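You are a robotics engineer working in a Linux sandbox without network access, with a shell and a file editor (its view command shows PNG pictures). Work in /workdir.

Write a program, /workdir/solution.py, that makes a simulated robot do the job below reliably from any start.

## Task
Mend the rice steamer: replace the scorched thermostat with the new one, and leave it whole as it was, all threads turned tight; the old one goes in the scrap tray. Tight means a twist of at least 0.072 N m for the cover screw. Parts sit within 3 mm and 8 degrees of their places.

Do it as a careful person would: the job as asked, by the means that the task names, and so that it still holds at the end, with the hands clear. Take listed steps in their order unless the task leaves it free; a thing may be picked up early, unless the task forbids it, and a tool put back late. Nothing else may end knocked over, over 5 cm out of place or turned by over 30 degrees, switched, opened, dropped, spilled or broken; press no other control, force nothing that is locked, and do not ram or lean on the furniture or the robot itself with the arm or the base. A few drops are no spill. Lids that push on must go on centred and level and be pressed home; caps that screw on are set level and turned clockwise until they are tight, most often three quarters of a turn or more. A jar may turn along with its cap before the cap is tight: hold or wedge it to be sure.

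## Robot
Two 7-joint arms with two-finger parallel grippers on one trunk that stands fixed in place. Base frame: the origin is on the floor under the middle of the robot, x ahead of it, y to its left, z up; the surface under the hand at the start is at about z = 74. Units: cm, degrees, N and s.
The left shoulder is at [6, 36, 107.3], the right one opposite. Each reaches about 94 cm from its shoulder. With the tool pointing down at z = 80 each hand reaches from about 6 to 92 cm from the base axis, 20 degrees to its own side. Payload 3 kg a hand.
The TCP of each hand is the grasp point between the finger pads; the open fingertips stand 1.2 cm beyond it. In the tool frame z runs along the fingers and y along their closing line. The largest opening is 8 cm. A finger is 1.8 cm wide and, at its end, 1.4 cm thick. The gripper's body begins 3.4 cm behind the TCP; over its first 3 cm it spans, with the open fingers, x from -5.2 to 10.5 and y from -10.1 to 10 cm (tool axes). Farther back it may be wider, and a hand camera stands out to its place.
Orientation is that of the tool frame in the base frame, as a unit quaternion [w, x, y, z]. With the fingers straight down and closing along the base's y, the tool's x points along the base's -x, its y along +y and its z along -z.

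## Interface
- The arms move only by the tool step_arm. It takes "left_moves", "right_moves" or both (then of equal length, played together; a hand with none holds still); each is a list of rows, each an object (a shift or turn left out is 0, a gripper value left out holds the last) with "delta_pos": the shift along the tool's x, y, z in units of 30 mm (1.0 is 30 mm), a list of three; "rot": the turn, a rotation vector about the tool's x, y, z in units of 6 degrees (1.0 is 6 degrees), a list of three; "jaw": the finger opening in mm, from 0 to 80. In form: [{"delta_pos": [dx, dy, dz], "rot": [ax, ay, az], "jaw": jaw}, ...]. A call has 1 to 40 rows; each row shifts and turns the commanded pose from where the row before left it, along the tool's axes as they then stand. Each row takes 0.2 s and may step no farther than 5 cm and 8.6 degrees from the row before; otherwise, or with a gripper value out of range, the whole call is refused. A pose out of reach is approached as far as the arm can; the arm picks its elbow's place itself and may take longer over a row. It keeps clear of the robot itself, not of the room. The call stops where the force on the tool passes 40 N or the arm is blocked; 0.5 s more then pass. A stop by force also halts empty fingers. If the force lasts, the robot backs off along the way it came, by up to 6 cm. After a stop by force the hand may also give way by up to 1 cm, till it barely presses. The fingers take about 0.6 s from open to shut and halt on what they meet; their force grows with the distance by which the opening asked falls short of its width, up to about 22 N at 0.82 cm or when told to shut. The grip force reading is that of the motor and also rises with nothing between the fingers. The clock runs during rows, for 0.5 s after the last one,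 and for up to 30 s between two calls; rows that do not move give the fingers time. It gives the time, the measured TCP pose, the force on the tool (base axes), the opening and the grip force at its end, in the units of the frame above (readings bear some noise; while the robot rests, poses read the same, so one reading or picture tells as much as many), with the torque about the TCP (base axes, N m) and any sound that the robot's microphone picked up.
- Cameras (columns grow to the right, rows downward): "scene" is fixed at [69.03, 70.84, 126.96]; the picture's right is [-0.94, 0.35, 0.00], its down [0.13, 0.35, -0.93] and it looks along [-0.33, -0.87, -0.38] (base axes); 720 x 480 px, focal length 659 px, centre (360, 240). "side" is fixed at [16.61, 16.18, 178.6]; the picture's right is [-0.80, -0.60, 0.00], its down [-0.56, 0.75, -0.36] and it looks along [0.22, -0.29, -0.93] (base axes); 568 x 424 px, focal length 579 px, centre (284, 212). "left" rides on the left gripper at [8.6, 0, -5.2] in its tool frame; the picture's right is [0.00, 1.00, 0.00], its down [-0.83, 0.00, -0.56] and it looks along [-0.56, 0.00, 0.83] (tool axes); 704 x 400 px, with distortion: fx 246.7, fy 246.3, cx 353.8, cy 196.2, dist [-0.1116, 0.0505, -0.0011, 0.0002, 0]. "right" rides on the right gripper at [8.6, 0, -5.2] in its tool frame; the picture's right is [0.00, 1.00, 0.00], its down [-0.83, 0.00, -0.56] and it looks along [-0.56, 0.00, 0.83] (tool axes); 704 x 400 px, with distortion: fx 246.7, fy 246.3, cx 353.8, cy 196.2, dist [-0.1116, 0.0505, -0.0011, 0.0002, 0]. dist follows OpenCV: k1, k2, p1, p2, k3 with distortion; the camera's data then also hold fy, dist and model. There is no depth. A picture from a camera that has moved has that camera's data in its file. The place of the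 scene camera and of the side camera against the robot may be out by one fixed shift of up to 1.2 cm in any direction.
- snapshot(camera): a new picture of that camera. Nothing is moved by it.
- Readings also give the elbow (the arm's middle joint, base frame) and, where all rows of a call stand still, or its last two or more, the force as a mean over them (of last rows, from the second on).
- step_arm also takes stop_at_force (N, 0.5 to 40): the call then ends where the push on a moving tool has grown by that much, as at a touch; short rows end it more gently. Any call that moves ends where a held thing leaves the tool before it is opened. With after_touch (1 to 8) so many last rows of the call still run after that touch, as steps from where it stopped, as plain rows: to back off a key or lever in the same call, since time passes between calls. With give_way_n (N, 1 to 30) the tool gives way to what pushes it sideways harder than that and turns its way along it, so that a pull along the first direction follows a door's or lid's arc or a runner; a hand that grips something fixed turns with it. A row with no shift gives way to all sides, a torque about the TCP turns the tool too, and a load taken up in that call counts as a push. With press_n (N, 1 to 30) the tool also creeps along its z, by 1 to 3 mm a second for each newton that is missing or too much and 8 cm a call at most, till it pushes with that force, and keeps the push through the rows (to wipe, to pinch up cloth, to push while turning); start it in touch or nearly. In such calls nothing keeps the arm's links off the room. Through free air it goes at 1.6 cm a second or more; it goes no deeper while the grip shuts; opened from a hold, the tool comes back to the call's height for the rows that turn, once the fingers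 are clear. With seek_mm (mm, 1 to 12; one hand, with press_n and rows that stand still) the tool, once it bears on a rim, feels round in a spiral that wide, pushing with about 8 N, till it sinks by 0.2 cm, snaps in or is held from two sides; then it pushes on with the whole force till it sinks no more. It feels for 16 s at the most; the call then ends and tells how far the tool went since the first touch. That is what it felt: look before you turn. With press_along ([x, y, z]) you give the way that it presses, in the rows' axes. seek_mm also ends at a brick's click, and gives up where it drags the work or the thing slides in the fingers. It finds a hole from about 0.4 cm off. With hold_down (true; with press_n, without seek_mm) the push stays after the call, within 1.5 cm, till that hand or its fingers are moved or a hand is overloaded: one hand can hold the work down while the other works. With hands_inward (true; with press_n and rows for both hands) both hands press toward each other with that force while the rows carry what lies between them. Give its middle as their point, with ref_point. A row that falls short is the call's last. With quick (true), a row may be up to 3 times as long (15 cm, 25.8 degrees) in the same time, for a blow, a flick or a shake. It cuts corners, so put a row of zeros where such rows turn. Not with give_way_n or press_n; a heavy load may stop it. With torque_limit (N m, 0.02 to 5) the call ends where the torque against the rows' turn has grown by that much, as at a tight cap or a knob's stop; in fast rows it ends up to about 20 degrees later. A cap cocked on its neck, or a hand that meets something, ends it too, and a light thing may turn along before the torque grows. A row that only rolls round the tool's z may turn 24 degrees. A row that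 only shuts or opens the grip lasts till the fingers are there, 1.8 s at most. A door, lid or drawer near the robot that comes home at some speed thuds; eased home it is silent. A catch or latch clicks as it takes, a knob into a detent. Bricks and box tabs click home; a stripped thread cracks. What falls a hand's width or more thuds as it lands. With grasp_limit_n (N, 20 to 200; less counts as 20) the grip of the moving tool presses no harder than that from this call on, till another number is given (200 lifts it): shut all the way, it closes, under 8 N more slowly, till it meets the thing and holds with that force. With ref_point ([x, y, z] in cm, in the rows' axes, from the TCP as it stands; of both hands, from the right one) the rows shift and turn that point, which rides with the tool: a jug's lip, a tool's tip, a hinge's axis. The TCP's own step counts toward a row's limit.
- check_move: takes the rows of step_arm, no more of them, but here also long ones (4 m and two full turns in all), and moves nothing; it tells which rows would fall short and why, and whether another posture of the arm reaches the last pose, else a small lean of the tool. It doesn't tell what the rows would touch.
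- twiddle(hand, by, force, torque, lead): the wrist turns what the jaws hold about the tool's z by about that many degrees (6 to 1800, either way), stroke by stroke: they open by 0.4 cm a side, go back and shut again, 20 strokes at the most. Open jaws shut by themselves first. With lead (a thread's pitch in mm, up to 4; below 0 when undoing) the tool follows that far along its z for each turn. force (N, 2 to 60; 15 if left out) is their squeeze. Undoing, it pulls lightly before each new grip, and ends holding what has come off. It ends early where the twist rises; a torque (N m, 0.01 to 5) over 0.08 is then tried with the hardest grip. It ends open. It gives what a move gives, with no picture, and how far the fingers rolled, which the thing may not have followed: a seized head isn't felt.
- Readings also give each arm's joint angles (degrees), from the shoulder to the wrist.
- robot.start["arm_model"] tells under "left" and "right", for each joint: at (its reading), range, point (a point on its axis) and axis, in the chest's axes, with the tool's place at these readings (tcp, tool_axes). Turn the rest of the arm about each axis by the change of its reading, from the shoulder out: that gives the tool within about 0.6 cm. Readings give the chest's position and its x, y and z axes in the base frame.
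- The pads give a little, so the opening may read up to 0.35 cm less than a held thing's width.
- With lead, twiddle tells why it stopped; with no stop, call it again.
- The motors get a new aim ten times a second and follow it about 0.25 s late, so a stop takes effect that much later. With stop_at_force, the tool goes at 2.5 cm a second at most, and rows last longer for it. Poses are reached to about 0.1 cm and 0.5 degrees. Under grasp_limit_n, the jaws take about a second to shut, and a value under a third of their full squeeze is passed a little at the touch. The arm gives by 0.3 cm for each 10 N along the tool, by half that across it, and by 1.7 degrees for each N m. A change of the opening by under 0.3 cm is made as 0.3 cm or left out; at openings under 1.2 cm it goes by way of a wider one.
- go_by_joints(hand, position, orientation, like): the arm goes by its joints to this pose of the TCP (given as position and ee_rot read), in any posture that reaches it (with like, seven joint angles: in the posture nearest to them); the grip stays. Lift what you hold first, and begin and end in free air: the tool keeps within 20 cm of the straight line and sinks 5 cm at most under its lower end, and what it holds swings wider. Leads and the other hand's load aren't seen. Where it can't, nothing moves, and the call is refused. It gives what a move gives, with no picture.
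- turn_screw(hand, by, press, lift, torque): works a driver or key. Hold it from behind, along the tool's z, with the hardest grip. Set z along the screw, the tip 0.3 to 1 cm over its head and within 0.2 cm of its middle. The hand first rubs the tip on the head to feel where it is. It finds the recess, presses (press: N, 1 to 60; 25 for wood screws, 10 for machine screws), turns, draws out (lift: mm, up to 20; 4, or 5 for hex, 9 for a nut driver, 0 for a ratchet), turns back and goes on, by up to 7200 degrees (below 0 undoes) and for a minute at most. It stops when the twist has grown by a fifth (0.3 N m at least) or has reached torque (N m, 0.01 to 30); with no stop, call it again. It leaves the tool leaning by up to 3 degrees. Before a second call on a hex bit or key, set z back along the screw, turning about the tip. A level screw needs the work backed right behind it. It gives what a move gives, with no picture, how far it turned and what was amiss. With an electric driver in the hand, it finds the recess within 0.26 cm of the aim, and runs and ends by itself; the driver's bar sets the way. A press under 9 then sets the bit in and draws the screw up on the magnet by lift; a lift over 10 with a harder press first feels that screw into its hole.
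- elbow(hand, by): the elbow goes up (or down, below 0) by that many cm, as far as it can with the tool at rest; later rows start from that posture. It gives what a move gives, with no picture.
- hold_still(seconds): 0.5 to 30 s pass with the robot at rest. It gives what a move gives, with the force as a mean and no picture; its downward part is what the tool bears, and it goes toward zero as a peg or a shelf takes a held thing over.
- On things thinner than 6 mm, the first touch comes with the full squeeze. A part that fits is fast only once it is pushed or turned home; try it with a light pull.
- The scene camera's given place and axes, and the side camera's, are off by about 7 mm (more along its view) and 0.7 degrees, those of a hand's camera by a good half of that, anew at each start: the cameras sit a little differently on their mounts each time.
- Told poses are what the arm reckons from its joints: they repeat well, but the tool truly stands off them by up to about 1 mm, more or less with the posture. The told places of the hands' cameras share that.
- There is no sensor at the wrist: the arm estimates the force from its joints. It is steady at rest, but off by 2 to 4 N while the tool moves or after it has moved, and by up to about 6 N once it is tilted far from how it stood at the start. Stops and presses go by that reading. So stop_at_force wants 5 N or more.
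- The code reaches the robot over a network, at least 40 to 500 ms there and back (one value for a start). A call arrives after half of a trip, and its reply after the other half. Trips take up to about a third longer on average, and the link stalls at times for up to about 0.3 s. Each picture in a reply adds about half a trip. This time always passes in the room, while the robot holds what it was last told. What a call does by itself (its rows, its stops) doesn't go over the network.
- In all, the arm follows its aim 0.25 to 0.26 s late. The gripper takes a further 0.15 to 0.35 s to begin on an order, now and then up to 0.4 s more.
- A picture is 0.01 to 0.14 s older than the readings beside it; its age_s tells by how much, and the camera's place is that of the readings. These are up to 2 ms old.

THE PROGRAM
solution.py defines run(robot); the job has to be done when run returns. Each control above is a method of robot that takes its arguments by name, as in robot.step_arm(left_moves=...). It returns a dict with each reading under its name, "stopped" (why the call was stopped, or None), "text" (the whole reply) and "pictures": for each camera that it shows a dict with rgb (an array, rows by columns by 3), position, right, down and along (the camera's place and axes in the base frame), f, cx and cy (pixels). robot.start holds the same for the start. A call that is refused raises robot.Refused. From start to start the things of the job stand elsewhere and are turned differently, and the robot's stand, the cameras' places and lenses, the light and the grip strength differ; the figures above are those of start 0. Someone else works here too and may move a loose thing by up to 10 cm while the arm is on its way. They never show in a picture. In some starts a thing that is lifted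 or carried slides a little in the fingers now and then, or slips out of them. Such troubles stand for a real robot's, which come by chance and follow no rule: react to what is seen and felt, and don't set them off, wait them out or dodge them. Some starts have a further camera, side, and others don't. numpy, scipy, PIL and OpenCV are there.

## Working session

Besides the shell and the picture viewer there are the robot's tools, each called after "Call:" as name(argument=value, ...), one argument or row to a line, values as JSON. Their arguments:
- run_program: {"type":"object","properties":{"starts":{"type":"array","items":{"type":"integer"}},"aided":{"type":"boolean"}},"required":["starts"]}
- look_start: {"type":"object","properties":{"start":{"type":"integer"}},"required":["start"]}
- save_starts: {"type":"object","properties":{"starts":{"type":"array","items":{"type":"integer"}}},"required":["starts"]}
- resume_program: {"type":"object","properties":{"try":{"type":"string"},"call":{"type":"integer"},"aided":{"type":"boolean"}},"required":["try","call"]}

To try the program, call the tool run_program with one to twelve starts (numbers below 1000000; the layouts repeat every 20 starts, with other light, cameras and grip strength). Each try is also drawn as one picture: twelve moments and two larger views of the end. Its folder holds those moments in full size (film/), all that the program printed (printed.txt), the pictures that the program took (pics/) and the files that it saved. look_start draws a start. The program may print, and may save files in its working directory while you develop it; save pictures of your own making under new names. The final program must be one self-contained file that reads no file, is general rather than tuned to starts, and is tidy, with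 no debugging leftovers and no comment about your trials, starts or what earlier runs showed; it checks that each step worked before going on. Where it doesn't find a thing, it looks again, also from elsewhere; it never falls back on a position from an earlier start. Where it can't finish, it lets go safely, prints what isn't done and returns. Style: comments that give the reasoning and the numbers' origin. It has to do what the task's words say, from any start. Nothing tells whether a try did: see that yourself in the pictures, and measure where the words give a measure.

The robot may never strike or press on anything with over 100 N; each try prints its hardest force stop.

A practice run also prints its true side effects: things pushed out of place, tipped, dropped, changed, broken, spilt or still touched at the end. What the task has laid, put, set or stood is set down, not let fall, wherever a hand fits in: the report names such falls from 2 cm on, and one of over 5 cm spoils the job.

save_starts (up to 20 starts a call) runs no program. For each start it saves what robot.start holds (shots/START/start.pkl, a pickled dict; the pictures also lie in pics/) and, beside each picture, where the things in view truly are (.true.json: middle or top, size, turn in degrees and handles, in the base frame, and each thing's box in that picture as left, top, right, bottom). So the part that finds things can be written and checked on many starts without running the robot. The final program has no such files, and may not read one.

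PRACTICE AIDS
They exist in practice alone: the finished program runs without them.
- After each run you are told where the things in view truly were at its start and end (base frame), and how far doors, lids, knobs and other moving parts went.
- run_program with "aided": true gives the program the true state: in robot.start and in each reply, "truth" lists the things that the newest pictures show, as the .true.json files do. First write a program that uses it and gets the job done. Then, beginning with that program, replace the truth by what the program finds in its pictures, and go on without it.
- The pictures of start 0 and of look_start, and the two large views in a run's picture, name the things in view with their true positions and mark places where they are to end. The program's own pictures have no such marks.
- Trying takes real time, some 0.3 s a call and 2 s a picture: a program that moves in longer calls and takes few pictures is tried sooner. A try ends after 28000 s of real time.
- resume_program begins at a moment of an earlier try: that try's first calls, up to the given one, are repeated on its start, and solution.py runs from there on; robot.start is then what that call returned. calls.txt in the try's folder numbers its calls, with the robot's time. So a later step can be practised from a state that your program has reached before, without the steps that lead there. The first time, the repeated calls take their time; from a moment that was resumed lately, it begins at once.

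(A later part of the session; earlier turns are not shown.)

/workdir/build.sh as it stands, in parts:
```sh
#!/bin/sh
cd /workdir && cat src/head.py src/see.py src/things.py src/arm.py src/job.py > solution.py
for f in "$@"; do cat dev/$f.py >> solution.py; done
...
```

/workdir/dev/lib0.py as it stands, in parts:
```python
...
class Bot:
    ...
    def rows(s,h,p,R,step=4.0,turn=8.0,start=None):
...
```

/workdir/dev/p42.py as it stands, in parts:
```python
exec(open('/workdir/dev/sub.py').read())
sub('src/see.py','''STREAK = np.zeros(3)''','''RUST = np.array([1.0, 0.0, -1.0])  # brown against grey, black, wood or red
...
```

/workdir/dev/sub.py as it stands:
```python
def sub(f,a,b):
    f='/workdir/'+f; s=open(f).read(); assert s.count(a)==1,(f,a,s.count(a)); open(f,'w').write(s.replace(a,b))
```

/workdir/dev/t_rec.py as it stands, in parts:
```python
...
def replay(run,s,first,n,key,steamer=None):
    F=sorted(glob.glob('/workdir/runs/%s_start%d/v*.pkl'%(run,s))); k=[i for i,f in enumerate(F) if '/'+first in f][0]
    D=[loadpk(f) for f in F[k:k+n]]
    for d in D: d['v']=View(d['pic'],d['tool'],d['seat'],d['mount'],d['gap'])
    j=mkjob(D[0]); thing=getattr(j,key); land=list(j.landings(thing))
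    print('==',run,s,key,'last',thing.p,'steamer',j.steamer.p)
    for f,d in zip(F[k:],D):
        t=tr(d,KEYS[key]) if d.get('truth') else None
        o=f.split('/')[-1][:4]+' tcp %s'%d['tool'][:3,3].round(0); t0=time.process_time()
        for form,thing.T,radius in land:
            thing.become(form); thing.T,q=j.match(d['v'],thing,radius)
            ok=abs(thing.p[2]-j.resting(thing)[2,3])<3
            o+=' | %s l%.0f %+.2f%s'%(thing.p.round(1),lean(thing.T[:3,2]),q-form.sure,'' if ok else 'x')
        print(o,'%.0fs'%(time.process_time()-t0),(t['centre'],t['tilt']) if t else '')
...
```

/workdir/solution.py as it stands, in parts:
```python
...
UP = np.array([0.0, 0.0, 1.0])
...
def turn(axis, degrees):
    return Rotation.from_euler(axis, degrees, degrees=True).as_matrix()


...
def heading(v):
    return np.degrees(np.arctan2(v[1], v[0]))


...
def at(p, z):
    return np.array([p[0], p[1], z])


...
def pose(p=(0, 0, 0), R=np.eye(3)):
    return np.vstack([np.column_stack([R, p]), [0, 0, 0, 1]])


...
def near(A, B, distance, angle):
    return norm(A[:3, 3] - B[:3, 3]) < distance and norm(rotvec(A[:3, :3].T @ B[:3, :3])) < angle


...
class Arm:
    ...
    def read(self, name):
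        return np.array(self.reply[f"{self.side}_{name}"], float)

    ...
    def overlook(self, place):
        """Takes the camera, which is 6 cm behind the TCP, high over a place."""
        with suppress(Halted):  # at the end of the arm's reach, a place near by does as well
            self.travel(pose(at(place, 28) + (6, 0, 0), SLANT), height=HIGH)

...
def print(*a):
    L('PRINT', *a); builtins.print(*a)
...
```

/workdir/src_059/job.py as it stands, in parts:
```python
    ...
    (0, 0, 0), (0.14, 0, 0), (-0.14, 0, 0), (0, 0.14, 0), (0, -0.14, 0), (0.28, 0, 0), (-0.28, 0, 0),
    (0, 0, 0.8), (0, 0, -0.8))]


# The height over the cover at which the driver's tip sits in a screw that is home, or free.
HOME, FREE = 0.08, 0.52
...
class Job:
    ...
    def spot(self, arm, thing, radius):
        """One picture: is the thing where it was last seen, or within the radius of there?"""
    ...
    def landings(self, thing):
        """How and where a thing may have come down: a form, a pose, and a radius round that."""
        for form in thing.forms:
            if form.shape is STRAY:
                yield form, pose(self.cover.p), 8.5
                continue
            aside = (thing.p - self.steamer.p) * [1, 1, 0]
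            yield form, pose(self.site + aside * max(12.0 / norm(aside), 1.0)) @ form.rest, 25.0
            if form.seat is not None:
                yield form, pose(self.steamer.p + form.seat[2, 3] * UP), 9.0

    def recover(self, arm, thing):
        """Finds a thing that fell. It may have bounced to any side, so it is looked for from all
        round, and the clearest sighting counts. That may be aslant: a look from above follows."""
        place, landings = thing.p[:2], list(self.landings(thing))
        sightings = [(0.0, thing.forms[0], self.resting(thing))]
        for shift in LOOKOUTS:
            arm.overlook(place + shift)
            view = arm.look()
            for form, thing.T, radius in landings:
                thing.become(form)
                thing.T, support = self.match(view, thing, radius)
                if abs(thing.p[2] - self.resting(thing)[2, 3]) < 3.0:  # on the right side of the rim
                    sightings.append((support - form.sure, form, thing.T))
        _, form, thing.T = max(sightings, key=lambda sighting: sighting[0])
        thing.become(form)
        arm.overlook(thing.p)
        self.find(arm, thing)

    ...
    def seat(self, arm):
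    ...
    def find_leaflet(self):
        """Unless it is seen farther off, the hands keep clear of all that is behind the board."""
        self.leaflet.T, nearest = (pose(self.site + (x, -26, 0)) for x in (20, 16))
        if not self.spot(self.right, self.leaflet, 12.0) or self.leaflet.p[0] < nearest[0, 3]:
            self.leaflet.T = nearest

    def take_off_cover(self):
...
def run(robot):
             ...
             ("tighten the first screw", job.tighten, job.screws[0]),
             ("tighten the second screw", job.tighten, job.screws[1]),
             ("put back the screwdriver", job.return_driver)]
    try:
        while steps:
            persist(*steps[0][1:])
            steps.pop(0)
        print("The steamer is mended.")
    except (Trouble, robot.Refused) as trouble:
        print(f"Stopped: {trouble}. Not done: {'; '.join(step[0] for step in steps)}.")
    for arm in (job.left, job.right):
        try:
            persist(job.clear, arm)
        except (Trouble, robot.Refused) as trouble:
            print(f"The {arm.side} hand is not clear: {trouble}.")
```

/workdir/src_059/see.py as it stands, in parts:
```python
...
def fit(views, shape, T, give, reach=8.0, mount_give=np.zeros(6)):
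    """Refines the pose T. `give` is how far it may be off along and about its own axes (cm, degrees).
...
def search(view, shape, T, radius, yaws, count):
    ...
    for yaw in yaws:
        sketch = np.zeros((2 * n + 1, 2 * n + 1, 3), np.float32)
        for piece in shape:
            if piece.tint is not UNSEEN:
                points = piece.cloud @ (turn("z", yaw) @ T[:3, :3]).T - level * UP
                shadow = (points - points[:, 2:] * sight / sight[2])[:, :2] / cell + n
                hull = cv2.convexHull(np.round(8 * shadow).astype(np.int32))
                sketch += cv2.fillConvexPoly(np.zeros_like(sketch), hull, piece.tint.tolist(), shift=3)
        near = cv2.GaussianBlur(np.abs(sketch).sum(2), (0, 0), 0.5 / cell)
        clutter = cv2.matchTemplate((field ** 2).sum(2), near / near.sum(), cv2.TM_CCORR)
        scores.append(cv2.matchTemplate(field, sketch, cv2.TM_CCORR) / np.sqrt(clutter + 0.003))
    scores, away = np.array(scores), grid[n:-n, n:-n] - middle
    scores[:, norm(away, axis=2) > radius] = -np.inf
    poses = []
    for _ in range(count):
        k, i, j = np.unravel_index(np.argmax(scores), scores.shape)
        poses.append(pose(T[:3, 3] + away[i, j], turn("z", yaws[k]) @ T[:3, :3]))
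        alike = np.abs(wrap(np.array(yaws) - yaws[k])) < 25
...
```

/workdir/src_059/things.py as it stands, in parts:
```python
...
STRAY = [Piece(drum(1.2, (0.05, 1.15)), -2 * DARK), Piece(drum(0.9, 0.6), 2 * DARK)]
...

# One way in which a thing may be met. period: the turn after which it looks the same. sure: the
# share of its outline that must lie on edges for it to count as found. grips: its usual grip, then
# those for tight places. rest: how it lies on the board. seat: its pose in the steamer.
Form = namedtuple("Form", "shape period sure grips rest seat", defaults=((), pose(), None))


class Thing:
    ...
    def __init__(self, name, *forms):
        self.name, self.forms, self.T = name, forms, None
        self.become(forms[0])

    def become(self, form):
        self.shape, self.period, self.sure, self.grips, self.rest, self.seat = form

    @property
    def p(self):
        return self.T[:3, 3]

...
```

Call:
run_program(
  starts=[208,209,210,211,212,213,214,215,216,217,218,219],
  aided=true,
)

```text
start 208: the program ran to its end; ended at 1271 s after 706 calls; force stops 0; side effects: none; picture: runs/059_start208/film.png
truly, at the start (base frame, cm): new thermostat middle [59.1, -5.9, 77.1], turned 124.0 degrees; rice steamer bottom cover middle [52.8, 13.5, 90.7], turned -90.0 degrees; cover screw middle [52.8, 21.1, 89.9], turned -90.0 degrees; cover screw middle [52.8, 5.9, 89.9], turned -90.0 degrees; scrap top [42.8, -12.0, 75.6], turned -90.0 degrees; upturned rice steamer middle [51.7, 13.5, 82.9], turned -90.0 degrees; rice steamer leaflet middle [85.0, -13.9, 87.3], turned -90.0 degrees; scrap tray middle [42.8, -12.0, 76.6], turned -90.0 degrees; rice steamer job board middle [49.8, 13.5, 75.1], turned -90.0 degrees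; stubby screwdriver middle [36.8, 5.0, 76.8], turned -90.0 degrees
truly, at the end (base frame, cm): new thermostat middle [53.0, 13.3, 87.1], turned 139.0 degrees; rice steamer bottom cover middle [52.9, 13.4, 90.7], turned -90.0 degrees; cover screw middle [52.9, 21.0, 89.9], turned -114.0 degrees; cover screw middle [52.9, 5.8, 89.9], turned 151.0 degrees; scorched thermostat middle [43.1, -12.0, 77.5], turned -90.0 degrees; scrap top [42.8, -12.0, 75.6], turned -90.0 degrees; scrap tray middle [42.8, -12.0, 76.6], turned -90.0 degrees; upturned rice steamer middle [51.9, 13.4, 82.9], turned -90.0 degrees; rice steamer leaflet middle [85.0, -13.9, 87.3], turned -90.0 degrees; rice steamer job board middle [49.8, 13.5, 75.1], turned -90.0 degrees
The steamer is mended.

start 209: the program ran to its end; ended at 1309 s after 680 calls; force stops 1, the hardest at 40 N; side effects: none; picture: runs/059_start209/film.png
truly, at the start (base frame, cm): new thermostat middle [58.8, -5.0, 77.1], turned 168.0 degrees; rice steamer bottom cover middle [47.8, 13.5, 90.7], turned -90.0 degrees; cover screw middle [47.8, 21.1, 89.9], turned -90.0 degrees; cover screw middle [47.8, 5.9, 89.9], turned -90.0 degrees; scrap top [37.8, -12.0, 75.6], turned -90.0 degrees; upturned rice steamer middle [46.7, 13.5, 82.9], turned -90.0 degrees; rice steamer job board middle [44.8, 13.5, 75.1], turned -90.0 degrees; rice steamer leaflet middle [79.3, -10.0, 87.3], turned -105.0 degrees; stubby screwdriver middle [31.8, 5.0, 76.8], turned -90.0 degrees
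truly, at the end (base frame, cm): new thermostat middle [48.0, 13.5, 87.1], turned 168.0 degrees; rice steamer bottom cover middle [48.0, 13.4, 90.7], turned -90.0 degrees; cover screw middle [48.0, 21.0, 89.9], turned -99.0 degrees; cover screw middle [48.0, 5.8, 89.9], turned -119.0 degrees; scorched thermostat middle [38.0, -11.9, 77.5], turned -91.0 degrees; scrap top [37.8, -12.0, 75.6], turned -90.0 degrees; scrap tray middle [37.8, -12.0, 76.6], turned -90.0 degrees; rice steamer leaflet middle [79.3, -10.0, 87.3], turned -105.0 degrees; upturned rice steamer middle [47.0, 13.4, 82.9], turned -90.0 degrees; rice steamer job board middle [44.9, 13.5, 75.1], turned -90.0 degrees
The steamer is mended.

start 210: the program ran to its end; ended at 1373 s after 712 calls; force stops 0; side effects: none; picture: runs/059_start210/film.png
truly, at the start (base frame, cm): new thermostat middle [52.2, -8.7, 77.1], turned 78.0 degrees; rice steamer bottom cover middle [47.8, 8.5, 90.7], turned -90.0 degrees; cover screw middle [47.8, 16.1, 89.9], turned -90.0 degrees; cover screw middle [47.8, 0.9, 89.9], turned -90.0 degrees; scrap top [37.8, -17.0, 75.6], turned -90.0 degrees; upturned rice steamer middle [46.7, 8.5, 82.9], turned -90.0 degrees; rice steamer leaflet middle [76.1, -14.0, 87.3], turned -96.0 degrees; rice steamer job board middle [44.8, 8.5, 75.1], turned -90.0 degrees
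truly, at the end (base frame, cm): new thermostat middle [48.0, 8.2, 87.1], turned 107.0 degrees; rice steamer bottom cover middle [48.0, 8.3, 90.7], turned -90.0 degrees; cover screw middle [48.0, 15.9, 89.9], turned -111.0 degrees; cover screw middle [48.0, 0.7, 89.9], turned 158.0 degrees; scorched thermostat middle [38.1, -17.1, 77.5], turned -91.0 degrees; scrap top [37.8, -17.0, 75.6], turned -90.0 degrees; rice steamer leaflet middle [76.1, -14.0, 87.3], turned -96.0 degrees; scrap tray middle [37.8, -17.0, 76.6], turned -90.0 degrees; upturned rice steamer middle [47.0, 8.3, 82.9], turned -90.0 degrees
The steamer is mended.

start 211: the program ran to its end; ended at 1221 s after 708 calls; force stops 0; side effects: none; picture: runs/059_start211/film.png
truly, at the start (base frame, cm): new thermostat middle [58.7, -13.2, 77.1], turned 16.0 degrees; rice steamer bottom cover middle [52.8, 3.5, 90.7], turned -90.0 degrees; cover screw middle [52.8, 11.1, 89.9], turned -90.0 degrees; cover screw middle [52.8, -4.1, 89.9], turned -90.0 degrees; scrap top [42.8, -22.0, 75.6], turned -90.0 degrees; upturned rice steamer middle [51.7, 3.5, 82.9], turned -90.0 degrees; rice steamer job board middle [49.8, 3.5, 75.1], turned -90.0 degrees; scrap tray middle [42.8, -22.0, 76.6], turned -90.0 degrees
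truly, at the end (base frame, cm): new thermostat middle [53.0, 3.2, 87.1], turned -58.0 degrees; rice steamer bottom cover middle [53.1, 3.2, 90.7], turned -91.0 degrees; cover screw middle [53.1, 10.8, 89.9], turned -122.0 degrees; cover screw middle [53.0, -4.4, 89.9], turned 156.0 degrees; scorched thermostat middle [43.0, -22.0, 77.5], turned -89.0 degrees; scrap top [42.8, -22.0, 75.6], turned -90.0 degrees; scrap tray middle [42.8, -22.0, 76.6], turned -90.0 degrees; rice steamer leaflet middle [80.0, -25.6, 87.3], turned -86.0 degrees; upturned rice steamer middle [52.0, 3.3, 82.9], turned -90.0 degrees; stubby screwdriver middle [36.8, -4.8, 76.8], turned -90.0 degrees
The steamer is mended.

start 212: the program ran to its end; ended at 1503 s after 765 calls; force stops 0; side effects: none; picture: runs/059_start212/film.png
truly, at the start (base frame, cm): new thermostat middle [66.1, -15.6, 77.1], turned -145.0 degrees; rice steamer bottom cover middle [57.8, 3.5, 90.7], turned -90.0 degrees; cover screw middle [57.8, 11.1, 89.9], turned -90.0 degrees; cover screw middle [57.8, -4.1, 89.9], turned -90.0 degrees; scrap top [47.8, -22.0, 75.6], turned -90.0 degrees; scrap tray middle [47.8, -22.0, 76.6], turned -90.0 degrees; stubby screwdriver middle [41.8, -5.0, 76.8], turned -90.0 degrees; upturned rice steamer middle [56.7, 3.5, 82.9], turned -90.0 degrees; rice steamer job board middle [54.8, 3.5, 75.1], turned -90.0 degrees
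truly, at the end (base frame, cm): new thermostat middle [58.1, 3.2, 87.1], turned -145.0 degrees; rice steamer bottom cover middle [58.0, 3.2, 90.7], turned -90.0 degrees; cover screw middle [58.0, 10.9, 89.9], turned -124.0 degrees; cover screw middle [58.1, -4.3, 89.9], turned -122.0 degrees; scorched thermostat middle [48.0, -22.0, 77.5], turned -90.0 degrees; scrap top [47.8, -22.0, 75.6], turned -90.0 degrees; scrap tray middle [47.8, -22.0, 76.6], turned -90.0 degrees; rice steamer leaflet middle [85.3, -24.2, 87.3], turned -95.0 degrees; stubby screwdriver middle [42.0, -4.7, 76.8], turned -90.0 degrees; upturned rice steamer middle [57.0, 3.3, 82.9], turned -90.0 degrees; rice steamer job board middle [54.9, 3.5, 75.1], turned -90.0 degrees
The steamer is mended.

start 213: the program ran to its end; ended at 1512 s after 819 calls; force stops 1, the hardest at 40 N; side effects: none; picture: runs/059_start213/film.png
truly, at the start (base frame, cm): new thermostat middle [62.9, -12.9, 77.1], turned 127.0 degrees; rice steamer bottom cover middle [57.8, 8.5, 90.7], turned -90.0 degrees; cover screw middle [57.8, 16.1, 89.9], turned -90.0 degrees; cover screw middle [57.8, 0.9, 89.9], turned -90.0 degrees; scrap top [47.8, -17.0, 75.6], turned -90.0 degrees; scrap tray middle [47.8, -17.0, 76.6], turned -90.0 degrees; upturned rice steamer middle [56.7, 8.5, 82.9], turned -90.0 degrees; rice steamer leaflet middle [87.0, -20.1, 87.3], turned -83.0 degrees; stubby screwdriver middle [41.8, 0.0, 76.8], turned -90.0 degrees; rice steamer job board middle [54.8, 8.5, 75.1], turned -90.0 degrees
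truly, at the end (base frame, cm): new thermostat middle [58.0, 8.3, 87.1], turned 142.0 degrees; rice steamer bottom cover middle [58.0, 8.3, 90.7], turned -90.0 degrees; cover screw middle [58.0, 15.9, 89.9], turned 164.0 degrees; cover screw middle [57.9, 0.7, 89.9], turned -129.0 degrees; scorched thermostat middle [48.0, -17.0, 77.5], turned -90.0 degrees; scrap top [47.8, -17.0, 75.6], turned -90.0 degrees; scrap tray middle [47.8, -17.0, 76.6], turned -90.0 degrees; rice steamer leaflet middle [87.0, -20.1, 87.3], turned -83.0 degrees; upturned rice steamer middle [56.9, 8.3, 82.9], turned -90.0 degrees; stubby screwdriver middle [41.9, 0.0, 76.8], turned -89.0 degrees
Trying again: the lever has swung in the fingers.
The steamer is mended.

start 214: the program ran to its end; ended at 1355 s after 782 calls; force stops 0; side effects: none; picture: runs/059_start214/film.png
truly, at the start (base frame, cm): new thermostat middle [65.8, -10.8, 77.1], turned -66.0 degrees; rice steamer bottom cover middle [57.8, 8.5, 90.7], turned -90.0 degrees; cover screw middle [57.8, 16.1, 89.9], turned -90.0 degrees; scrap top [53.3, -15.5, 75.6], turned -177.0 degrees; upturned rice steamer middle [56.7, 8.5, 82.9], turned -90.0 degrees; rice steamer job board middle [54.8, 8.5, 75.1], turned -90.0 degrees; scrap tray middle [53.3, -15.5, 76.6], turned -177.0 degrees; stubby screwdriver middle [41.8, 0.0, 76.8], turned -90.0 degrees
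truly, at the end (base frame, cm): new thermostat middle [57.9, 8.3, 87.1], turned -66.0 degrees; rice steamer bottom cover middle [57.9, 8.4, 90.7], turned -90.0 degrees; cover screw middle [57.9, 16.0, 89.9], turned 175.0 degrees; cover screw middle [57.9, 0.8, 89.9], turned -99.0 degrees; scorched thermostat middle [53.5, -15.6, 77.5], turned -131.0 degrees; scrap top [53.3, -15.5, 75.6], turned -177.0 degrees; scrap tray middle [53.3, -15.5, 76.6], turned -177.0 degrees; rice steamer leaflet middle [88.2, -13.9, 87.3], turned -85.0 degrees; upturned rice steamer middle [56.9, 8.4, 82.9], turned -90.0 degrees; stubby screwdriver middle [42.0, 0.4, 76.8], turned -90.0 degrees
Trying again: the cover slipped out of the fingers.
Trying again: the lever slipped out of the fingers.
The steamer is mended.

start 215: the program ran to its end; ended at 1354 s after 690 calls; force stops 1, the hardest at 40 N; side effects: none; picture: runs/059_start215/film.png
truly, at the start (base frame, cm): new thermostat middle [58.7, -15.7, 77.1], turned -111.0 degrees; rice steamer bottom cover middle [52.8, 3.5, 90.7], turned -90.0 degrees; cover screw middle [52.8, 11.1, 89.9], turned -90.0 degrees; cover screw middle [52.8, -4.1, 89.9], turned -90.0 degrees; scrap top [42.8, -22.0, 75.6], turned -90.0 degrees; rice steamer leaflet middle [84.9, -25.2, 87.3], turned -102.0 degrees; scrap tray middle [42.8, -22.0, 76.6], turned -90.0 degrees; upturned rice steamer middle [51.7, 3.5, 82.9], turned -90.0 degrees; rice steamer job board middle [49.8, 3.5, 75.1], turned -90.0 degrees; stubby screwdriver middle [36.8, -5.0, 76.8], turned -90.0 degrees
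truly, at the end (base frame, cm): new thermostat middle [53.0, 3.5, 87.1], turned -97.0 degrees; rice steamer bottom cover middle [52.9, 3.5, 90.7], turned -91.0 degrees; cover screw middle [53.0, 11.0, 89.9], turned -135.0 degrees; cover screw middle [52.9, -4.2, 89.9], turned -128.0 degrees; scorched thermostat middle [43.0, -21.9, 77.5], turned -90.0 degrees; scrap top [42.8, -22.0, 75.6], turned -90.0 degrees; scrap tray middle [42.8, -22.0, 76.6], turned -90.0 degrees; rice steamer leaflet middle [84.9, -25.2, 87.3], turned -102.0 degrees; upturned rice steamer middle [51.9, 3.4, 82.9], turned -90.0 degrees; stubby screwdriver middle [36.7, -4.7, 76.8], turned -91.0 degrees
The steamer is mended.

start 216: the program ran to its end; ended at 1543 s after 768 calls; force stops 0; side effects: none; picture: runs/059_start216/film.png
truly, at the start (base frame, cm): new thermostat middle [63.1, -8.9, 77.1], turned -118.0 degrees; rice steamer bottom cover middle [52.8, 8.5, 90.7], turned -90.0 degrees; cover screw middle [52.8, 16.1, 89.9], turned -90.0 degrees; cover screw middle [52.8, 0.9, 89.9], turned -90.0 degrees; scrap top [42.8, -17.0, 75.6], turned -90.0 degrees; rice steamer leaflet middle [82.4, -17.7, 87.3], turned -102.0 degrees; scrap tray middle [42.8, -17.0, 76.6], turned -90.0 degrees; upturned rice steamer middle [51.7, 8.5, 82.9], turned -90.0 degrees; stubby screwdriver middle [36.8, 0.0, 76.8], turned -90.0 degrees; rice steamer job board middle [49.8, 8.5, 75.1], turned -90.0 degrees
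truly, at the end (base frame, cm): new thermostat middle [53.0, 8.4, 87.1], turned -73.0 degrees; rice steamer bottom cover middle [53.0, 8.3, 90.7], turned -90.0 degrees; cover screw middle [53.0, 15.9, 89.9], turned -113.0 degrees; cover screw middle [53.0, 0.7, 89.9], turned -132.0 degrees; scorched thermostat middle [43.0, -17.0, 77.5], turned -90.0 degrees; scrap top [42.8, -17.0, 75.6], turned -90.0 degrees; scrap tray middle [42.8, -17.0, 76.6], turned -90.0 degrees; rice steamer leaflet middle [82.4, -17.7, 87.3], turned -102.0 degrees; upturned rice steamer middle [52.0, 8.3, 82.9], turned -90.0 degrees
Trying again: the screwdriver slipped out of the fingers.
Trying again: the screwdriver slipped out of the fingers.
The steamer is mended.

start 217: the program ran to its end; ended at 1350 s after 695 calls; force stops 0; side effects: none; picture: runs/059_start217/film.png
truly, at the start (base frame, cm): new thermostat middle [56.2, -12.8, 77.1], turned -80.0 degrees; rice steamer bottom cover middle [52.8, 8.5, 90.7], turned -90.0 degrees; cover screw middle [52.8, 16.1, 89.9], turned -90.0 degrees; cover screw middle [52.8, 0.9, 89.9], turned -90.0 degrees; scrap top [42.8, -17.0, 75.6], turned -90.0 degrees; upturned rice steamer middle [51.7, 8.5, 82.9], turned -90.0 degrees; rice steamer job board middle [49.8, 8.5, 75.1], turned -90.0 degrees; scrap tray middle [42.8, -17.0, 76.6], turned -90.0 degrees; rice steamer leaflet middle [79.4, -20.7, 87.3], turned -94.0 degrees
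truly, at the end (base frame, cm): new thermostat middle [53.0, 8.6, 87.1], turned -51.0 degrees; rice steamer bottom cover middle [53.0, 8.5, 90.7], turned -90.0 degrees; cover screw middle [53.0, 16.2, 89.9], turned 162.0 degrees; cover screw middle [52.9, 1.0, 89.9], turned -109.0 degrees; scorched thermostat middle [43.0, -16.9, 77.5], turned -90.0 degrees; scrap top [42.8, -17.0, 75.6], turned -90.0 degrees; scrap tray middle [42.8, -17.0, 76.6], turned -90.0 degrees; rice steamer leaflet middle [79.4, -20.7, 87.3], turned -94.0 degrees; upturned rice steamer middle [51.9, 8.6, 82.9], turned -90.0 degrees
The steamer is mended.

start 218: the program ran to its end; ended at 1278 s after 683 calls; force stops 0; side effects: none; picture: runs/059_start218/film.png
truly, at the start (base frame, cm): new thermostat middle [67.5, -12.0, 77.1], turned 78.0 degrees; rice steamer bottom cover middle [57.8, 8.5, 90.7], turned -90.0 degrees; cover screw middle [57.8, 16.1, 89.9], turned -90.0 degrees; cover screw middle [57.8, 0.9, 89.9], turned -90.0 degrees; scrap top [47.8, -17.0, 75.6], turned -90.0 degrees; upturned rice steamer middle [56.7, 8.5, 82.9], turned -90.0 degrees; rice steamer job board middle [54.8, 8.5, 75.1], turned -90.0 degrees; rice steamer leaflet middle [88.5, -14.2, 87.3], turned -76.0 degrees; scrap tray middle [47.8, -17.0, 76.6], turned -90.0 degrees; stubby screwdriver middle [41.8, 0.0, 76.8], turned -90.0 degrees
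truly, at the end (base frame, cm): new thermostat middle [57.9, 8.5, 87.1], turned 78.0 degrees; rice steamer bottom cover middle [58.0, 8.5, 90.7], turned -90.0 degrees; cover screw middle [58.0, 16.1, 89.9], turned -113.0 degrees; cover screw middle [57.9, 0.9, 89.9], turned -111.0 degrees; scorched thermostat middle [48.0, -16.9, 77.5], turned -90.0 degrees; scrap top [47.8, -17.0, 75.6], turned -90.0 degrees; scrap tray middle [47.8, -17.0, 76.6], turned -90.0 degrees; upturned rice steamer middle [56.9, 8.5, 82.9], turned -90.0 degrees; rice steamer leaflet middle [88.5, -14.2, 87.3], turned -76.0 degrees; stubby screwdriver middle [41.6, 0.4, 76.8], turned -90.0 degrees
The steamer is mended.

start 219: the program ran to its end; ended at 1199 s after 693 calls; force stops 0; side effects: none; picture: runs/059_start219/film.png
truly, at the start (base frame, cm): new thermostat middle [55.7, -6.3, 77.1], turned -14.0 degrees; rice steamer bottom cover middle [47.8, 13.5, 90.7], turned -90.0 degrees; cover screw middle [47.8, 21.1, 89.9], turned -90.0 degrees; cover screw middle [47.8, 5.9, 89.9], turned -90.0 degrees; scrap top [37.8, -12.0, 75.6], turned -90.0 degrees; upturned rice steamer middle [46.7, 13.5, 82.9], turned -90.0 degrees; rice steamer leaflet middle [80.4, -8.7, 87.3], turned -90.0 degrees; scrap tray middle [37.8, -12.0, 76.6], turned -90.0 degrees; rice steamer job board middle [44.8, 13.5, 75.1], turned -90.0 degrees; stubby screwdriver middle [31.8, 5.0, 76.8], turned -90.0 degrees
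truly, at the end (base frame, cm): new thermostat middle [48.0, 13.4, 87.1], turned -13.0 degrees; rice steamer bottom cover middle [48.0, 13.3, 90.7], turned -90.0 degrees; cover screw middle [48.0, 21.0, 89.9], turned -110.0 degrees; cover screw middle [48.0, 5.8, 89.9], turned -128.0 degrees; scorched thermostat middle [38.1, -11.9, 77.5], turned -89.0 degrees; scrap top [37.8, -12.0, 75.6], turned -90.0 degrees; scrap tray middle [37.8, -12.0, 76.6], turned -90.0 degrees; upturned rice steamer middle [46.9, 13.4, 82.9], turned -90.0 degrees; rice steamer leaflet middle [80.4, -8.7, 87.3], turned -90.0 degrees; rice steamer job board middle [44.8, 13.5, 75.1], turned -90.0 degrees
The steamer is mended.
```

```bash
cd /workdir; for s in 214 216; do echo == $s; grep -E "PRINT|MATCH|MISS" runs/059_start$s/log.txt | cut -c1-150; done; grep -c MISS runs/059_start*/log.txt | tr '\n' ' '; grep -H "passed its limit" runs/059_start*/log.txt | cut -c1-120
```

```text
== 214
  568 PRINT Trying again: the cover slipped out of the fingers.
  571   MATCH cover 30 [61.28  4.25  1.31] y24.7 l8.0 -0.26 bottom [57.8, 8.4, 90.7] y-90.0 t0
  571   MATCH cover 30 [57.8   8.36 14.87] y0.2 l0.1 +0.46 bottom [57.8, 8.4, 90.7] y-90.0 t0
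  577   MATCH cover 30 [49.78 12.91  1.04] y-3.0 l6.6 -0.26 bottom [57.8, 8.4, 90.7] y-90.0 t0
  577   MATCH cover 30 [57.81  8.38 14.85] y0.2 l0.3 +0.35 bottom [57.8, 8.4, 90.7] y-90.0 t0
  586   MATCH cover 30 [79.99 -7.14  1.16] y81.1 l8.0 -0.18 bottom [57.8, 8.4, 90.7] y-90.0 t0
  586   MATCH cover 30 [57.78  8.33 14.89] y0.2 l0.3 +0.43 bottom [57.8, 8.4, 90.7] y-90.0 t0
  592   MATCH cover 30 [81.42 -6.71  1.74] y17.5 l3.7 -0.23 bottom [57.8, 8.4, 90.7] y-90.0 t0
  592   MATCH cover 30 [57.77  8.4  14.87] y0.1 l0.3 +0.49 bottom [57.8, 8.4, 90.7] y-90.0 t0
  600   MATCH cover 30 [56.67 -2.72  0.65] y2.1 l6.2 -0.28 bottom [57.8, 8.4, 90.7] y-90.0 t0
  600   MATCH cover 30 [57.85  8.32 14.9 ] y0.2 l0.2 +0.54 bottom [57.8, 8.4, 90.7] y-90.0 t0
  860 PRINT Trying again: the lever slipped out of the fingers.
 1349 PRINT The steamer is mended.
== 216
  156 PRINT Trying again: the screwdriver slipped out of the fingers.
  177 PRINT Trying again: the screwdriver slipped out of the fingers.
  185   MATCH screwdriver 5 [40.01 -7.78  0.76] y-73.3 l7.0 +0.45 driver [38.6, -3.3, 76.8] y-73.0 t0
  191   MATCH screwdriver 5 [39.99 -7.75  0.71] y-73.6 l7.0 +0.47 driver [38.6, -3.3, 76.8] y-73.0 t0
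  196   MATCH screwdriver 5 [39.98 -7.76  0.78] y-73.8 l7.0 +0.39 driver [38.6, -3.3, 76.8] y-73.0 t0
  202   MATCH screwdriver 5 [40.04 -7.74  0.73] y-73.5 l7.0 +0.49 driver [38.6, -3.3, 76.8] y-73.0 t0
  207   MATCH screwdriver 5 [39.9  -7.9   0.75] y-74.4 l7.0 +0.37 driver [38.6, -3.3, 76.8] y-73.0 t0
 1536 PRINT The steamer is mended.
runs/059_start208/log.txt:0 runs/059_start209/log.txt:0 runs/059_start210/log.txt:0 runs/059_start211/log.txt:0 runs/059_start212/log.txt:0 runs/059_start213/log.txt:0 runs/059_start214/log.txt:0 runs/059_start215/log.txt:0 runs/059_start216/log.txt:0 runs/059_start217/log.txt:0 runs/059_start218/log.txt:0 runs/059_start219/log.txt:0 runs/059_start209/log.txt:  409     l stroke/enter/set_tip n5 [48.04  5.89 22.54] y126.9 F [-0.1  0.2  0.8] Tz -0.02 gap
runs/059_start213/log.txt: 1261     l tighten/stroke n23 [57.96 15.92 22.53] y82.8 F [ 4.1 -2.6  3.3] Tz 0.06 gap 3.08 J
runs/059_start215/log.txt:  551     r set_aside/set_down/touch n23 [36.65 -7.89  1.31] y89.6 F [0.8 0.6 0.4] Tz 0.27 gap
```

```bash
cd /workdir && python3 dev/brief.py 059 | cut -c1-220 | head -40
```

```text
== 059_start208 [' 1271 END elbow -0.2']
      96    UNWIND right [ 26.5  30.2  24.3  93.5 -13.9  59.2 -34.8] [ 46.2  28.1   0.7  93.7  -0.2  58.2 -42.8] [52.48 13.55 22.06] None
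  q cover 0.95 f_calibr 0.85 cover re 0.91 screwdri 0.70 scrap tr 0.48 new ther 0.92 leaflet 0.55 f_hand_o 0.73 f_gauge_ 0.85 f_set_ti 0.75 lever 0.74 steamer 0.78 spring 0.87 old ther 0.78 f_seat 0.87 f_check_ 0.98
== 059_start209 [' 1309 END elbow 0.02']
     103    UNWIND right [  18.8   27.1   36.2  102.1  -18.7   56.8 -117.5] [  30.8   24.2   22.2  102.4  -10.7   55.4 -122.5] [47.05 14.05 22.03] None
  MOVED   121   SPOT screwdriver [31.67  0.51  0.74] y-90.9 l7.0 moved 14.83 [0.18, 0.14, 0.15, 0.17, 0.14, 0.13, 0.09
  MOVED   121   SPOT scrap tray [ 37.8  -11.86   0.  ] y-90.3 l0.0 moved 8.93 [0.0, 0.0, 0.0, 0.0, 0.0, 0.0, 0.0, 1.0,
  MOVED   121   SPOT new thermostat [58.77 -4.94  0.  ] y0.0 l0.0 moved 14.01 [0.11, 0.03, 0.12, 0.07, 0.11, 1.0, 0.32
  MOVED   121   SPOT leaflet [70.33 -7.18  0.  ] y-15.6 l0.0 moved 5.74 [0.13, 0.1, 0.09, 0.13, 0.14, 0.14, 0.19, 0.55
     133    UNWIND right [ 24.8 -10.2  31.  146.3  15.3  37.5 -45.1] [ 48.7  -8.8   6.7 146.5   8.5  36.7 -40.2] [31.69  2.27 21.96] None
     409     l stroke/enter/set_tip n5 [48.04  5.89 22.54] y126.9 F [-0.1  0.2  0.8] Tz -0.02 gap 3.09 J[19  2 17] J7 -196.8 E[ 14  31 139]  screw [47.8, 21.1, 90.3] y163.0 
  q cover 0.91 f_calibr 0.81 cover re 0.89 screwdri 0.68 scrap tr 0.61 new ther 0.87 leaflet 0.55 f_hand_o 0.75 f_gauge_ 0.78 f_set_ti 0.64 lever 0.81 steamer 0.81 spring 0.88 old ther 0.72 f_seat 0.82 f_check_ 0.94
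== 059_start210 [' 1373 END elbow -1.21']
     106    UNWIND right [  15.2   19.1   33.4  112.   -12.7   52.6 -125. ] [  40.1   16.2    6.7  112.4   -1.6   51.7 -132.3] [47.72  8.03 22.  ] None
  MOVED   122   SPOT screwdriver [31.73 -4.8   0.7 ] y-90.5 l7.0 moved 14.74 [0.12, 0.13, 0.29, 0.14, 0.13, 0.13, 0.13
  MOVED   122   SPOT scrap tray [ 37.77 -17.2    0.  ] y-90.2 l0.0 moved 9.00 [0.03, 0.03, 0.03, 0.03, 0.03, 0.02, 0.0
  MOVED   122   SPOT new thermostat [52.18 -8.88  0.  ] y0.0 l0.0 moved 7.85 [0.02, 0.02, 0.05, 0.0, 0.02, 1.0, 0.07, 
  MOVED   122   SPOT leaflet [ 66.96 -11.86   0.  ] y-6.1 l0.0 moved 5.80 [0.45, 0.45, 0.35, 0.44, 0.34, 0.51, 0.51, 0
     193    UNWIND left [ -4.  -11.3  30.7 137.3   7.1  52.4  21.7] [ 24.1  -9.7   3.1 137.4   0.6  52.1  26.6] [47.89 14.48 26.93] None
     983    UNWIND right [ 23.6 -24.1  27.  150.1  21.   47.9 -54.5] [ 42.7 -21.8   8.  150.6  10.5  45.9 -46.7] [31.8  -3.08 27.02] None
  q cover 0.94 f_calibr 0.85 cover re 0.90 screwdri 0.64 scrap tr 0.71 new ther 1.00 leaflet 0.51 f_hand_o 0.75 f_gauge_ 0.82 f_set_ti 0.64 lever 0.74 steamer 0.83 spring 0.83 old ther 0.78 f_seat 0.79 f_check_ 0.84
== 059_start211 [' 1221 END elbow -0.2']
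      92    UNWIND right [   7.3   20.    35.2  111.5  -14.5   52.7 -130.6] [  29.8   16.8   10.9  111.8   -4.1   51.6 -137.4] [52.71  3.24 22.05] None
  q cover 0.94 f_calibr 0.40 cover re 0.99 screwdri 0.66 scrap tr 0.61 new ther 0.98 leaflet 0.53 f_hand_o 0.71 f_gauge_ 0.77 f_set_ti 0.74 lever 0.71 steamer 0.82 spring 0.88 old ther 0.78 f_seat 0.81 f_check_ 0.96
== 059_start212 [' 1502 END elbow -0.3']
      54    UNWIND left [   3.4   20.2   30.8  110.   -12.8   53.3 -139.7] [  25.4   17.6    7.1  110.3   -2.5   52.4 -146.4] [58.16  3.4  22.1 ] None
     113    UNWIND right [   4.6   28.    37.3  101.4  -19.9   57.2 -130.3] [  12.3   25.7   28.2  101.6  -14.4   56.1 -133.6] [57.76  3.31 22.09] None
     116    UNWIND right [  12.1   26.1   28.4  101.3  -14.1   56.1 -133.9] [  33.    23.4    4.7  101.6   -1.8   55.  -141.6] [57.85  3.43 21.94] None
  MOVED   131   SPOT screwdriver [41.79 -9.71  0.73] y-90.7 l7.0 moved 14.77 [0.16, 0.15, 0.2, 0.14, 0.14, 0.15, 0.16,
  MOVED   131   SPOT scrap tray [ 47.88 -22.07   0.  ] y-89.9 l0.0 moved 8.94 [0.0, 0.0, 0.0, 0.0, 0.0, 0.0, 0.0, 1.0,
  MOVED   131   SPOT new thermostat [ 66.18 -15.7    0.  ] y0.0 l0.0 moved 11.32 [0.08, 0.03, 0.08, 0.05, 0.1, 0.94, 0
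  MOVED   131   SPOT leaflet [ 76.01 -23.38   0.  ] y-5.6 l0.0 moved 2.07 [0.35, 0.18, 0.55, 0.56, 0.55, 0.39, 0.37, 0
  q cover 0.92 f_calibr 0.81 cover re 0.89 screwdri 0.68 scrap tr 0.71 new ther 0.94 leaflet 0.56 f_hand_o 0.70 f_gauge_ 0.83 f_set_ti 0.69 lever 0.73 steamer 0.83 spring 0.87 old ther 0.71 f_seat 0.83 f_check_ 0.96
== 059_start213 [' 1512 END elbow -0.09']
     104    UNWIND right [  10.9   35.2   36.7   90.6  -23.1   61.8 -126.6] [  34.9   29.9    6.6   91.2   -3.6   59.  -137.6] [58.41  8.7  22.13] None
  MOVED   120   SPOT screwdriver [41.79 -4.76  0.78] y-90.6 l7.0 moved 14.78 [0.17, 0.13, 0.29, 0.15, 0.13, 0.14, 0.04
  MOVED   120   SPOT scrap tray [ 47.9  -17.08   0.  ] y-89.9 l0.0 moved 8.89 [0.03, 0.04, 0.01, 0.04, 0.03, 0.03, 0.0
  MOVED   120   SPOT new thermostat [ 63.09 -13.05   0.  ] y0.0 l0.0 moved 8.32 [0.04, 0.01, 0.05, 0.05, 0.06, 0.8, 0.
  MOVED   120   SPOT leaflet [ 77.78 -21.28   0.  ] y6.8 l0.0 moved 3.69 [0.44, 0.45, 0.44, 0.45, 0.43, 0.45, 0.45, 0.
     938 PRINT Trying again: the lever has swung in the fingers.
```

```bash
cd /workdir && for f in runs/0{31,33,38,40,41,49,55,56,59}_start*/log.txt; do awk -v f=$(basename $(dirname $f)) '/STEP/{step=$3} /slipped/{sl=1} /SPOT/ && step!="survey" && step!="find_steamer" && step!="find_leaflet" {for(i=1;i<=NF;i++) if($i=="moved" && $(i+1)>2.5) print f, step, $3, $4, $(i+1), (sl?"after-slip":"")}' $f; done | grep -v after-slip | head -40
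```

```text
033_start148 put_in new thermostat 9.43 
038_start155 put_in lever [ 4.31 
038_start155 put_in lever [ 4.64 
038_start155 put_in lever [ 2.92 
038_start155 put_in lever [ 2.56 
038_start157 put_in lever [ 4.78 
038_start157 put_in lever [ 5.21 
038_start157 put_in lever [ 3.05 
038_start159 take_out_lever lever [ 2.61 
040_start146 put_in new thermostat 9.12 
040_start153 put_in new thermostat 7.65 
040_start162 put_in new thermostat 8.11 
040_start165 put_in new thermostat 8.28 
041_start104 put_in lever [ 7.92 
041_start166 put_in lever [ 7.60 
041_start170 put_in new thermostat 8.09 
049_start176 put_in new thermostat 7.74 
049_start177 scrap_old old thermostat 12.02 
049_start177 scrap_old old thermostat 13.18 
056_start196 pick_spring spring [58.09 5.36 
056_start196 pick_spring spring [54.23 3.71 
056_start196 pick_spring spring [55.64 3.95 
056_start196 pick_spring spring [39.54 5.19 
056_start197 pick_spring spring [50.44 4.78 
056_start197 pick_spring spring [49.9 5.39 
056_start197 pick_spring spring [49.63 5.57 
056_start197 pick_spring spring [38.42 4.29 
056_start198 pick_spring spring [58.45 4.79 
056_start198 pick_spring spring [58.25 3.62 
056_start198 pick_spring spring [63.63 3.51 
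056_start198 pick_spring spring [47.17 3.41 
056_start198 pick_spring spring [42.82 6.18 
056_start200 pick_spring spring [50.03 4.76 
056_start200 pick_spring spring [57.16 6.98 
056_start200 pick_spring spring [51.81 4.47 
056_start200 pick_spring spring [32.54 3.90 
056_start201 pick_spring spring [61.11 5.67 
056_start201 pick_spring spring [61.9 5.15 
056_start201 pick_spring spring [61.97 5.22 
056_start201 pick_spring spring [62.18 5.06 
```

```bash
cd /workdir && cat > /tmp/ed2.py <<'EOF'
exec(open('/workdir/dev/sub.py').read())
sub('src/things.py','''        self.name, self.forms, self.T = name, forms, None
        self.become(forms[0])

    def become(self, form):
        self.shape, self.period, self.sure, self.grips, self.rest, self.seat = form
''','''        self.name, self.forms = name, forms
        self.assume(forms[0], None)

    def assume(self, form, T):
        self.shape, self.period, self.sure, self.grips, self.rest, self.seat = form
        self.T = T
''')
sub('src/job.py','''            for form, thing.T, radius in landings:
                thing.become(form)
                thing.T, support''','''            for form, T, radius in landings:
                thing.assume(form, T)
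                thing.T, support''')
sub('src/job.py','''        _, form, thing.T = max(sightings, key=lambda sighting: sighting[0])
        thing.become(form)
''','''        thing.assume(*max(sightings, key=lambda sighting: sighting[0])[1:])
''')
sub('src/job.py','''        """How and where a thing may have come down: a form, a pose, and a radius round that."""
        for form in thing.forms:
            if form.shape is STRAY:
                yield form, pose(self.cover.p), 8.5
                continue
            aside = (thing.p - self.steamer.p) * [1, 1, 0]
            yield form, pose(self.site + aside * max(12.0 / norm(aside), 1.0)) @ form.rest, 25.0
            if form.seat is not None:
                yield form, pose(self.steamer.p + form.seat[2, 3] * UP), 9.0
''','''        """How and where a thing may have come down: a form, a pose, and a radius round that."""
        aside = at(thing.p - self.steamer.p, 0)
        board = pose(at(self.steamer.p, 0) + turn("z", heading(aside)) @ (max(norm(aside), 12.0), 0, 0))
        for form in thing.forms:
            if form.shape is STRAY:
                yield form, pose(self.cover.p), 8.5
                continue
            yield form, board @ form.rest, 25.0
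            if form.seat is not None:
                yield form, pose(self.steamer.p + form.seat[2, 3] * UP), 9.0
''')
sub('src/job.py','''        """Unless it is seen farther off, the hands keep clear of all that is behind the board."""
        self.leaflet.T, nearest = (pose(self.site + (x, -26, 0)) for x in (20, 16))
        if not self.spot(self.right, self.leaflet, 12.0) or self.leaflet.p[0] < nearest[0, 3]:
            self.leaflet.T = nearest
''','''        """The leaflet stands somewhere behind the board, which ends 14 cm past the steamer's middle.
        If no look shows how far behind, the hands keep out of all that space."""
        edge = pose(self.site + (16, -26, 0))
        for y in (-20, -28, -12):
            self.right.overlook(self.site + (-3, y, 0))
            self.leaflet.T = edge @ pose((4, 0, 0))
            if self.spot(self.right, self.leaflet, 12.0) and self.leaflet.p[0] > edge[0, 3]:
                return
        self.leaflet.T = edge
''')
sub('src/see.py','''        near = cv2.GaussianBlur(np.abs(sketch).sum(2), (0, 0), 0.5 / cell)
        clutter = cv2.matchTemplate((field ** 2).sum(2), near / near.sum(), cv2.TM_CCORR)''','''        halo = cv2.GaussianBlur(np.abs(sketch).sum(2), (0, 0), 0.5 / cell)
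        clutter = cv2.matchTemplate((field ** 2).sum(2), halo / halo.sum(), cv2.TM_CCORR)''')
sub('src/job.py','''    except (Trouble, robot.Refused) as trouble:
        print(f"Stopped:''','''    except Exception as trouble:  # whatever went wrong, the hands must still let go
        print(f"Stopped:''')
sub('src/job.py','''    (0, 0, 0.8), (0, 0, -0.8))]


# The height''','''    (0, 0, 0.8), (0, 0, -0.8))]

# The height''')
EOF
python3 /tmp/ed2.py && sed -i 's/thing.become(form); thing.T,q=/thing.assume(form,thing.T); thing.T,q=/' dev/t_rec.py && ./build.sh && python3 dev/t_rec.py 056 198 v095 2 new | cut -c1-150; python3 -m pyflakes solution.py 2>&1 | head; awk 'length>120' solution.py | wc -l; awk 'length>120' solution.py
```

```text
1316 solution.py
== 056 198 new last [61.39  1.04 10.  ] steamer [57.89  8.38 14.6 ]
v095 tcp [61.  1. 22.] | [63.8 -4.1  0. ] l0 +0.23 | [63.3  4.4 10. ] l0 -0.11 0s ([63.7, -4.0, 77.1], 0)
v096 tcp [67.  1. 28.] | [63.7 -4.2  0. ] l0 +0.41 | [64.4  4.4 10. ] l0 -0.10 0s ([63.7, -4.0, 77.1], 0)
python3.13: No module named pyflakes
2
            rows.append(np.column_stack([points, normals, np.tile([*piece.tint, piece.weight], (len(points), 1))])[seen])
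            other, better = max((fit([view], shape, guess, give)[:2] for guess in guesses), key=lambda result: result[1])
```

```bash
cd /workdir && cat > /tmp/ed3.py <<'EOF'
exec(open('/workdir/dev/sub.py').read())
sub('src/see.py','''            rows.append(np.column_stack([points, normals, np.tile([*piece.tint, piece.weight], (len(points), 1))])[seen])
''','''            marks = np.tile([*piece.tint, piece.weight], (len(points), 1))
            rows.append(np.column_stack([points, normals, marks])[seen])
''')
sub('src/job.py','''            other, better = max((fit([view], shape, guess, give)[:2] for guess in guesses), key=lambda result: result[1])
''','''            other, better, _ = max((fit([view], shape, guess, give) for guess in guesses), key=lambda result: result[1])
''')
sub('src/job.py','''        """How and where a thing may have come down: a form, a pose, and a radius round that."""
''','''        """How and where a thing may have come down: a form, a pose, and a radius round that. Cover
        and steamer are 9.2 cm in radius; on the board, beside them, a thing may bounce far."""
''')
sub('src/things.py','''# One way in which a thing may be met. period: the turn after which it looks the same. sure: the
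# share of its outline that must lie on edges for it to count as found. grips: its usual grip, then
# those for tight places. rest: how it lies on the board. seat: its pose in the steamer.
''','''# One way in which a thing may be met. period: the turn after which it looks the same. sure: the
# share of its outline that must lie on edges for it to count as found; the plainer the outline,
# the more of it chance edges meet. grips: its usual grip, then those for tight places. rest: how
# it lies on the board. seat: its pose in the steamer.
''')
EOF
python3 /tmp/ed3.py && ./build.sh && awk 'length>120' solution.py | wc -l && python3 dev/t_rec.py 056 199 v050 1 cover | cut -c1-150; cp -r src src_060; grep -nE "truth|open\(|pickle|print\(" solution.py; python3 - <<'EOF'
import ast,re
src=open('/workdir/solution.py').read(); t=ast.parse(src)
names=[n.name for n in ast.walk(t) if isinstance(n,(ast.FunctionDef,ast.ClassDef))]+[x.id for n in t.body if isinstance(n,ast.Assign) for tt in n.targets for x in ast.walk(tt) if isinstance(x,ast.Name)]
print('unused:',[n for n in names if len(re.findall(r'\b'+n+r'\b',src))<2])
EOF
```

```text
1319 solution.py
0
== 056 199 cover last [49.2  27.55  1.3 ] steamer [47.98 13.54 14.6 ]
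v050 tcp [55. 28. 28.] | [54.  18.1  1. ] l8 -0.24x | [48.9 21.6 15. ] l10 +0.40 6s ([48.9, 21.7, 90.9], 10)
704:            print(f"Trying again: {mishap}.")
1312:        print("The steamer is mended.")
1314:        print(f"Stopped: {trouble}. Not done: {'; '.join(step[0] for step in steps)}.")
1319:            print(f"The {arm.side} hand is not clear: {trouble}.")
unused: []
```

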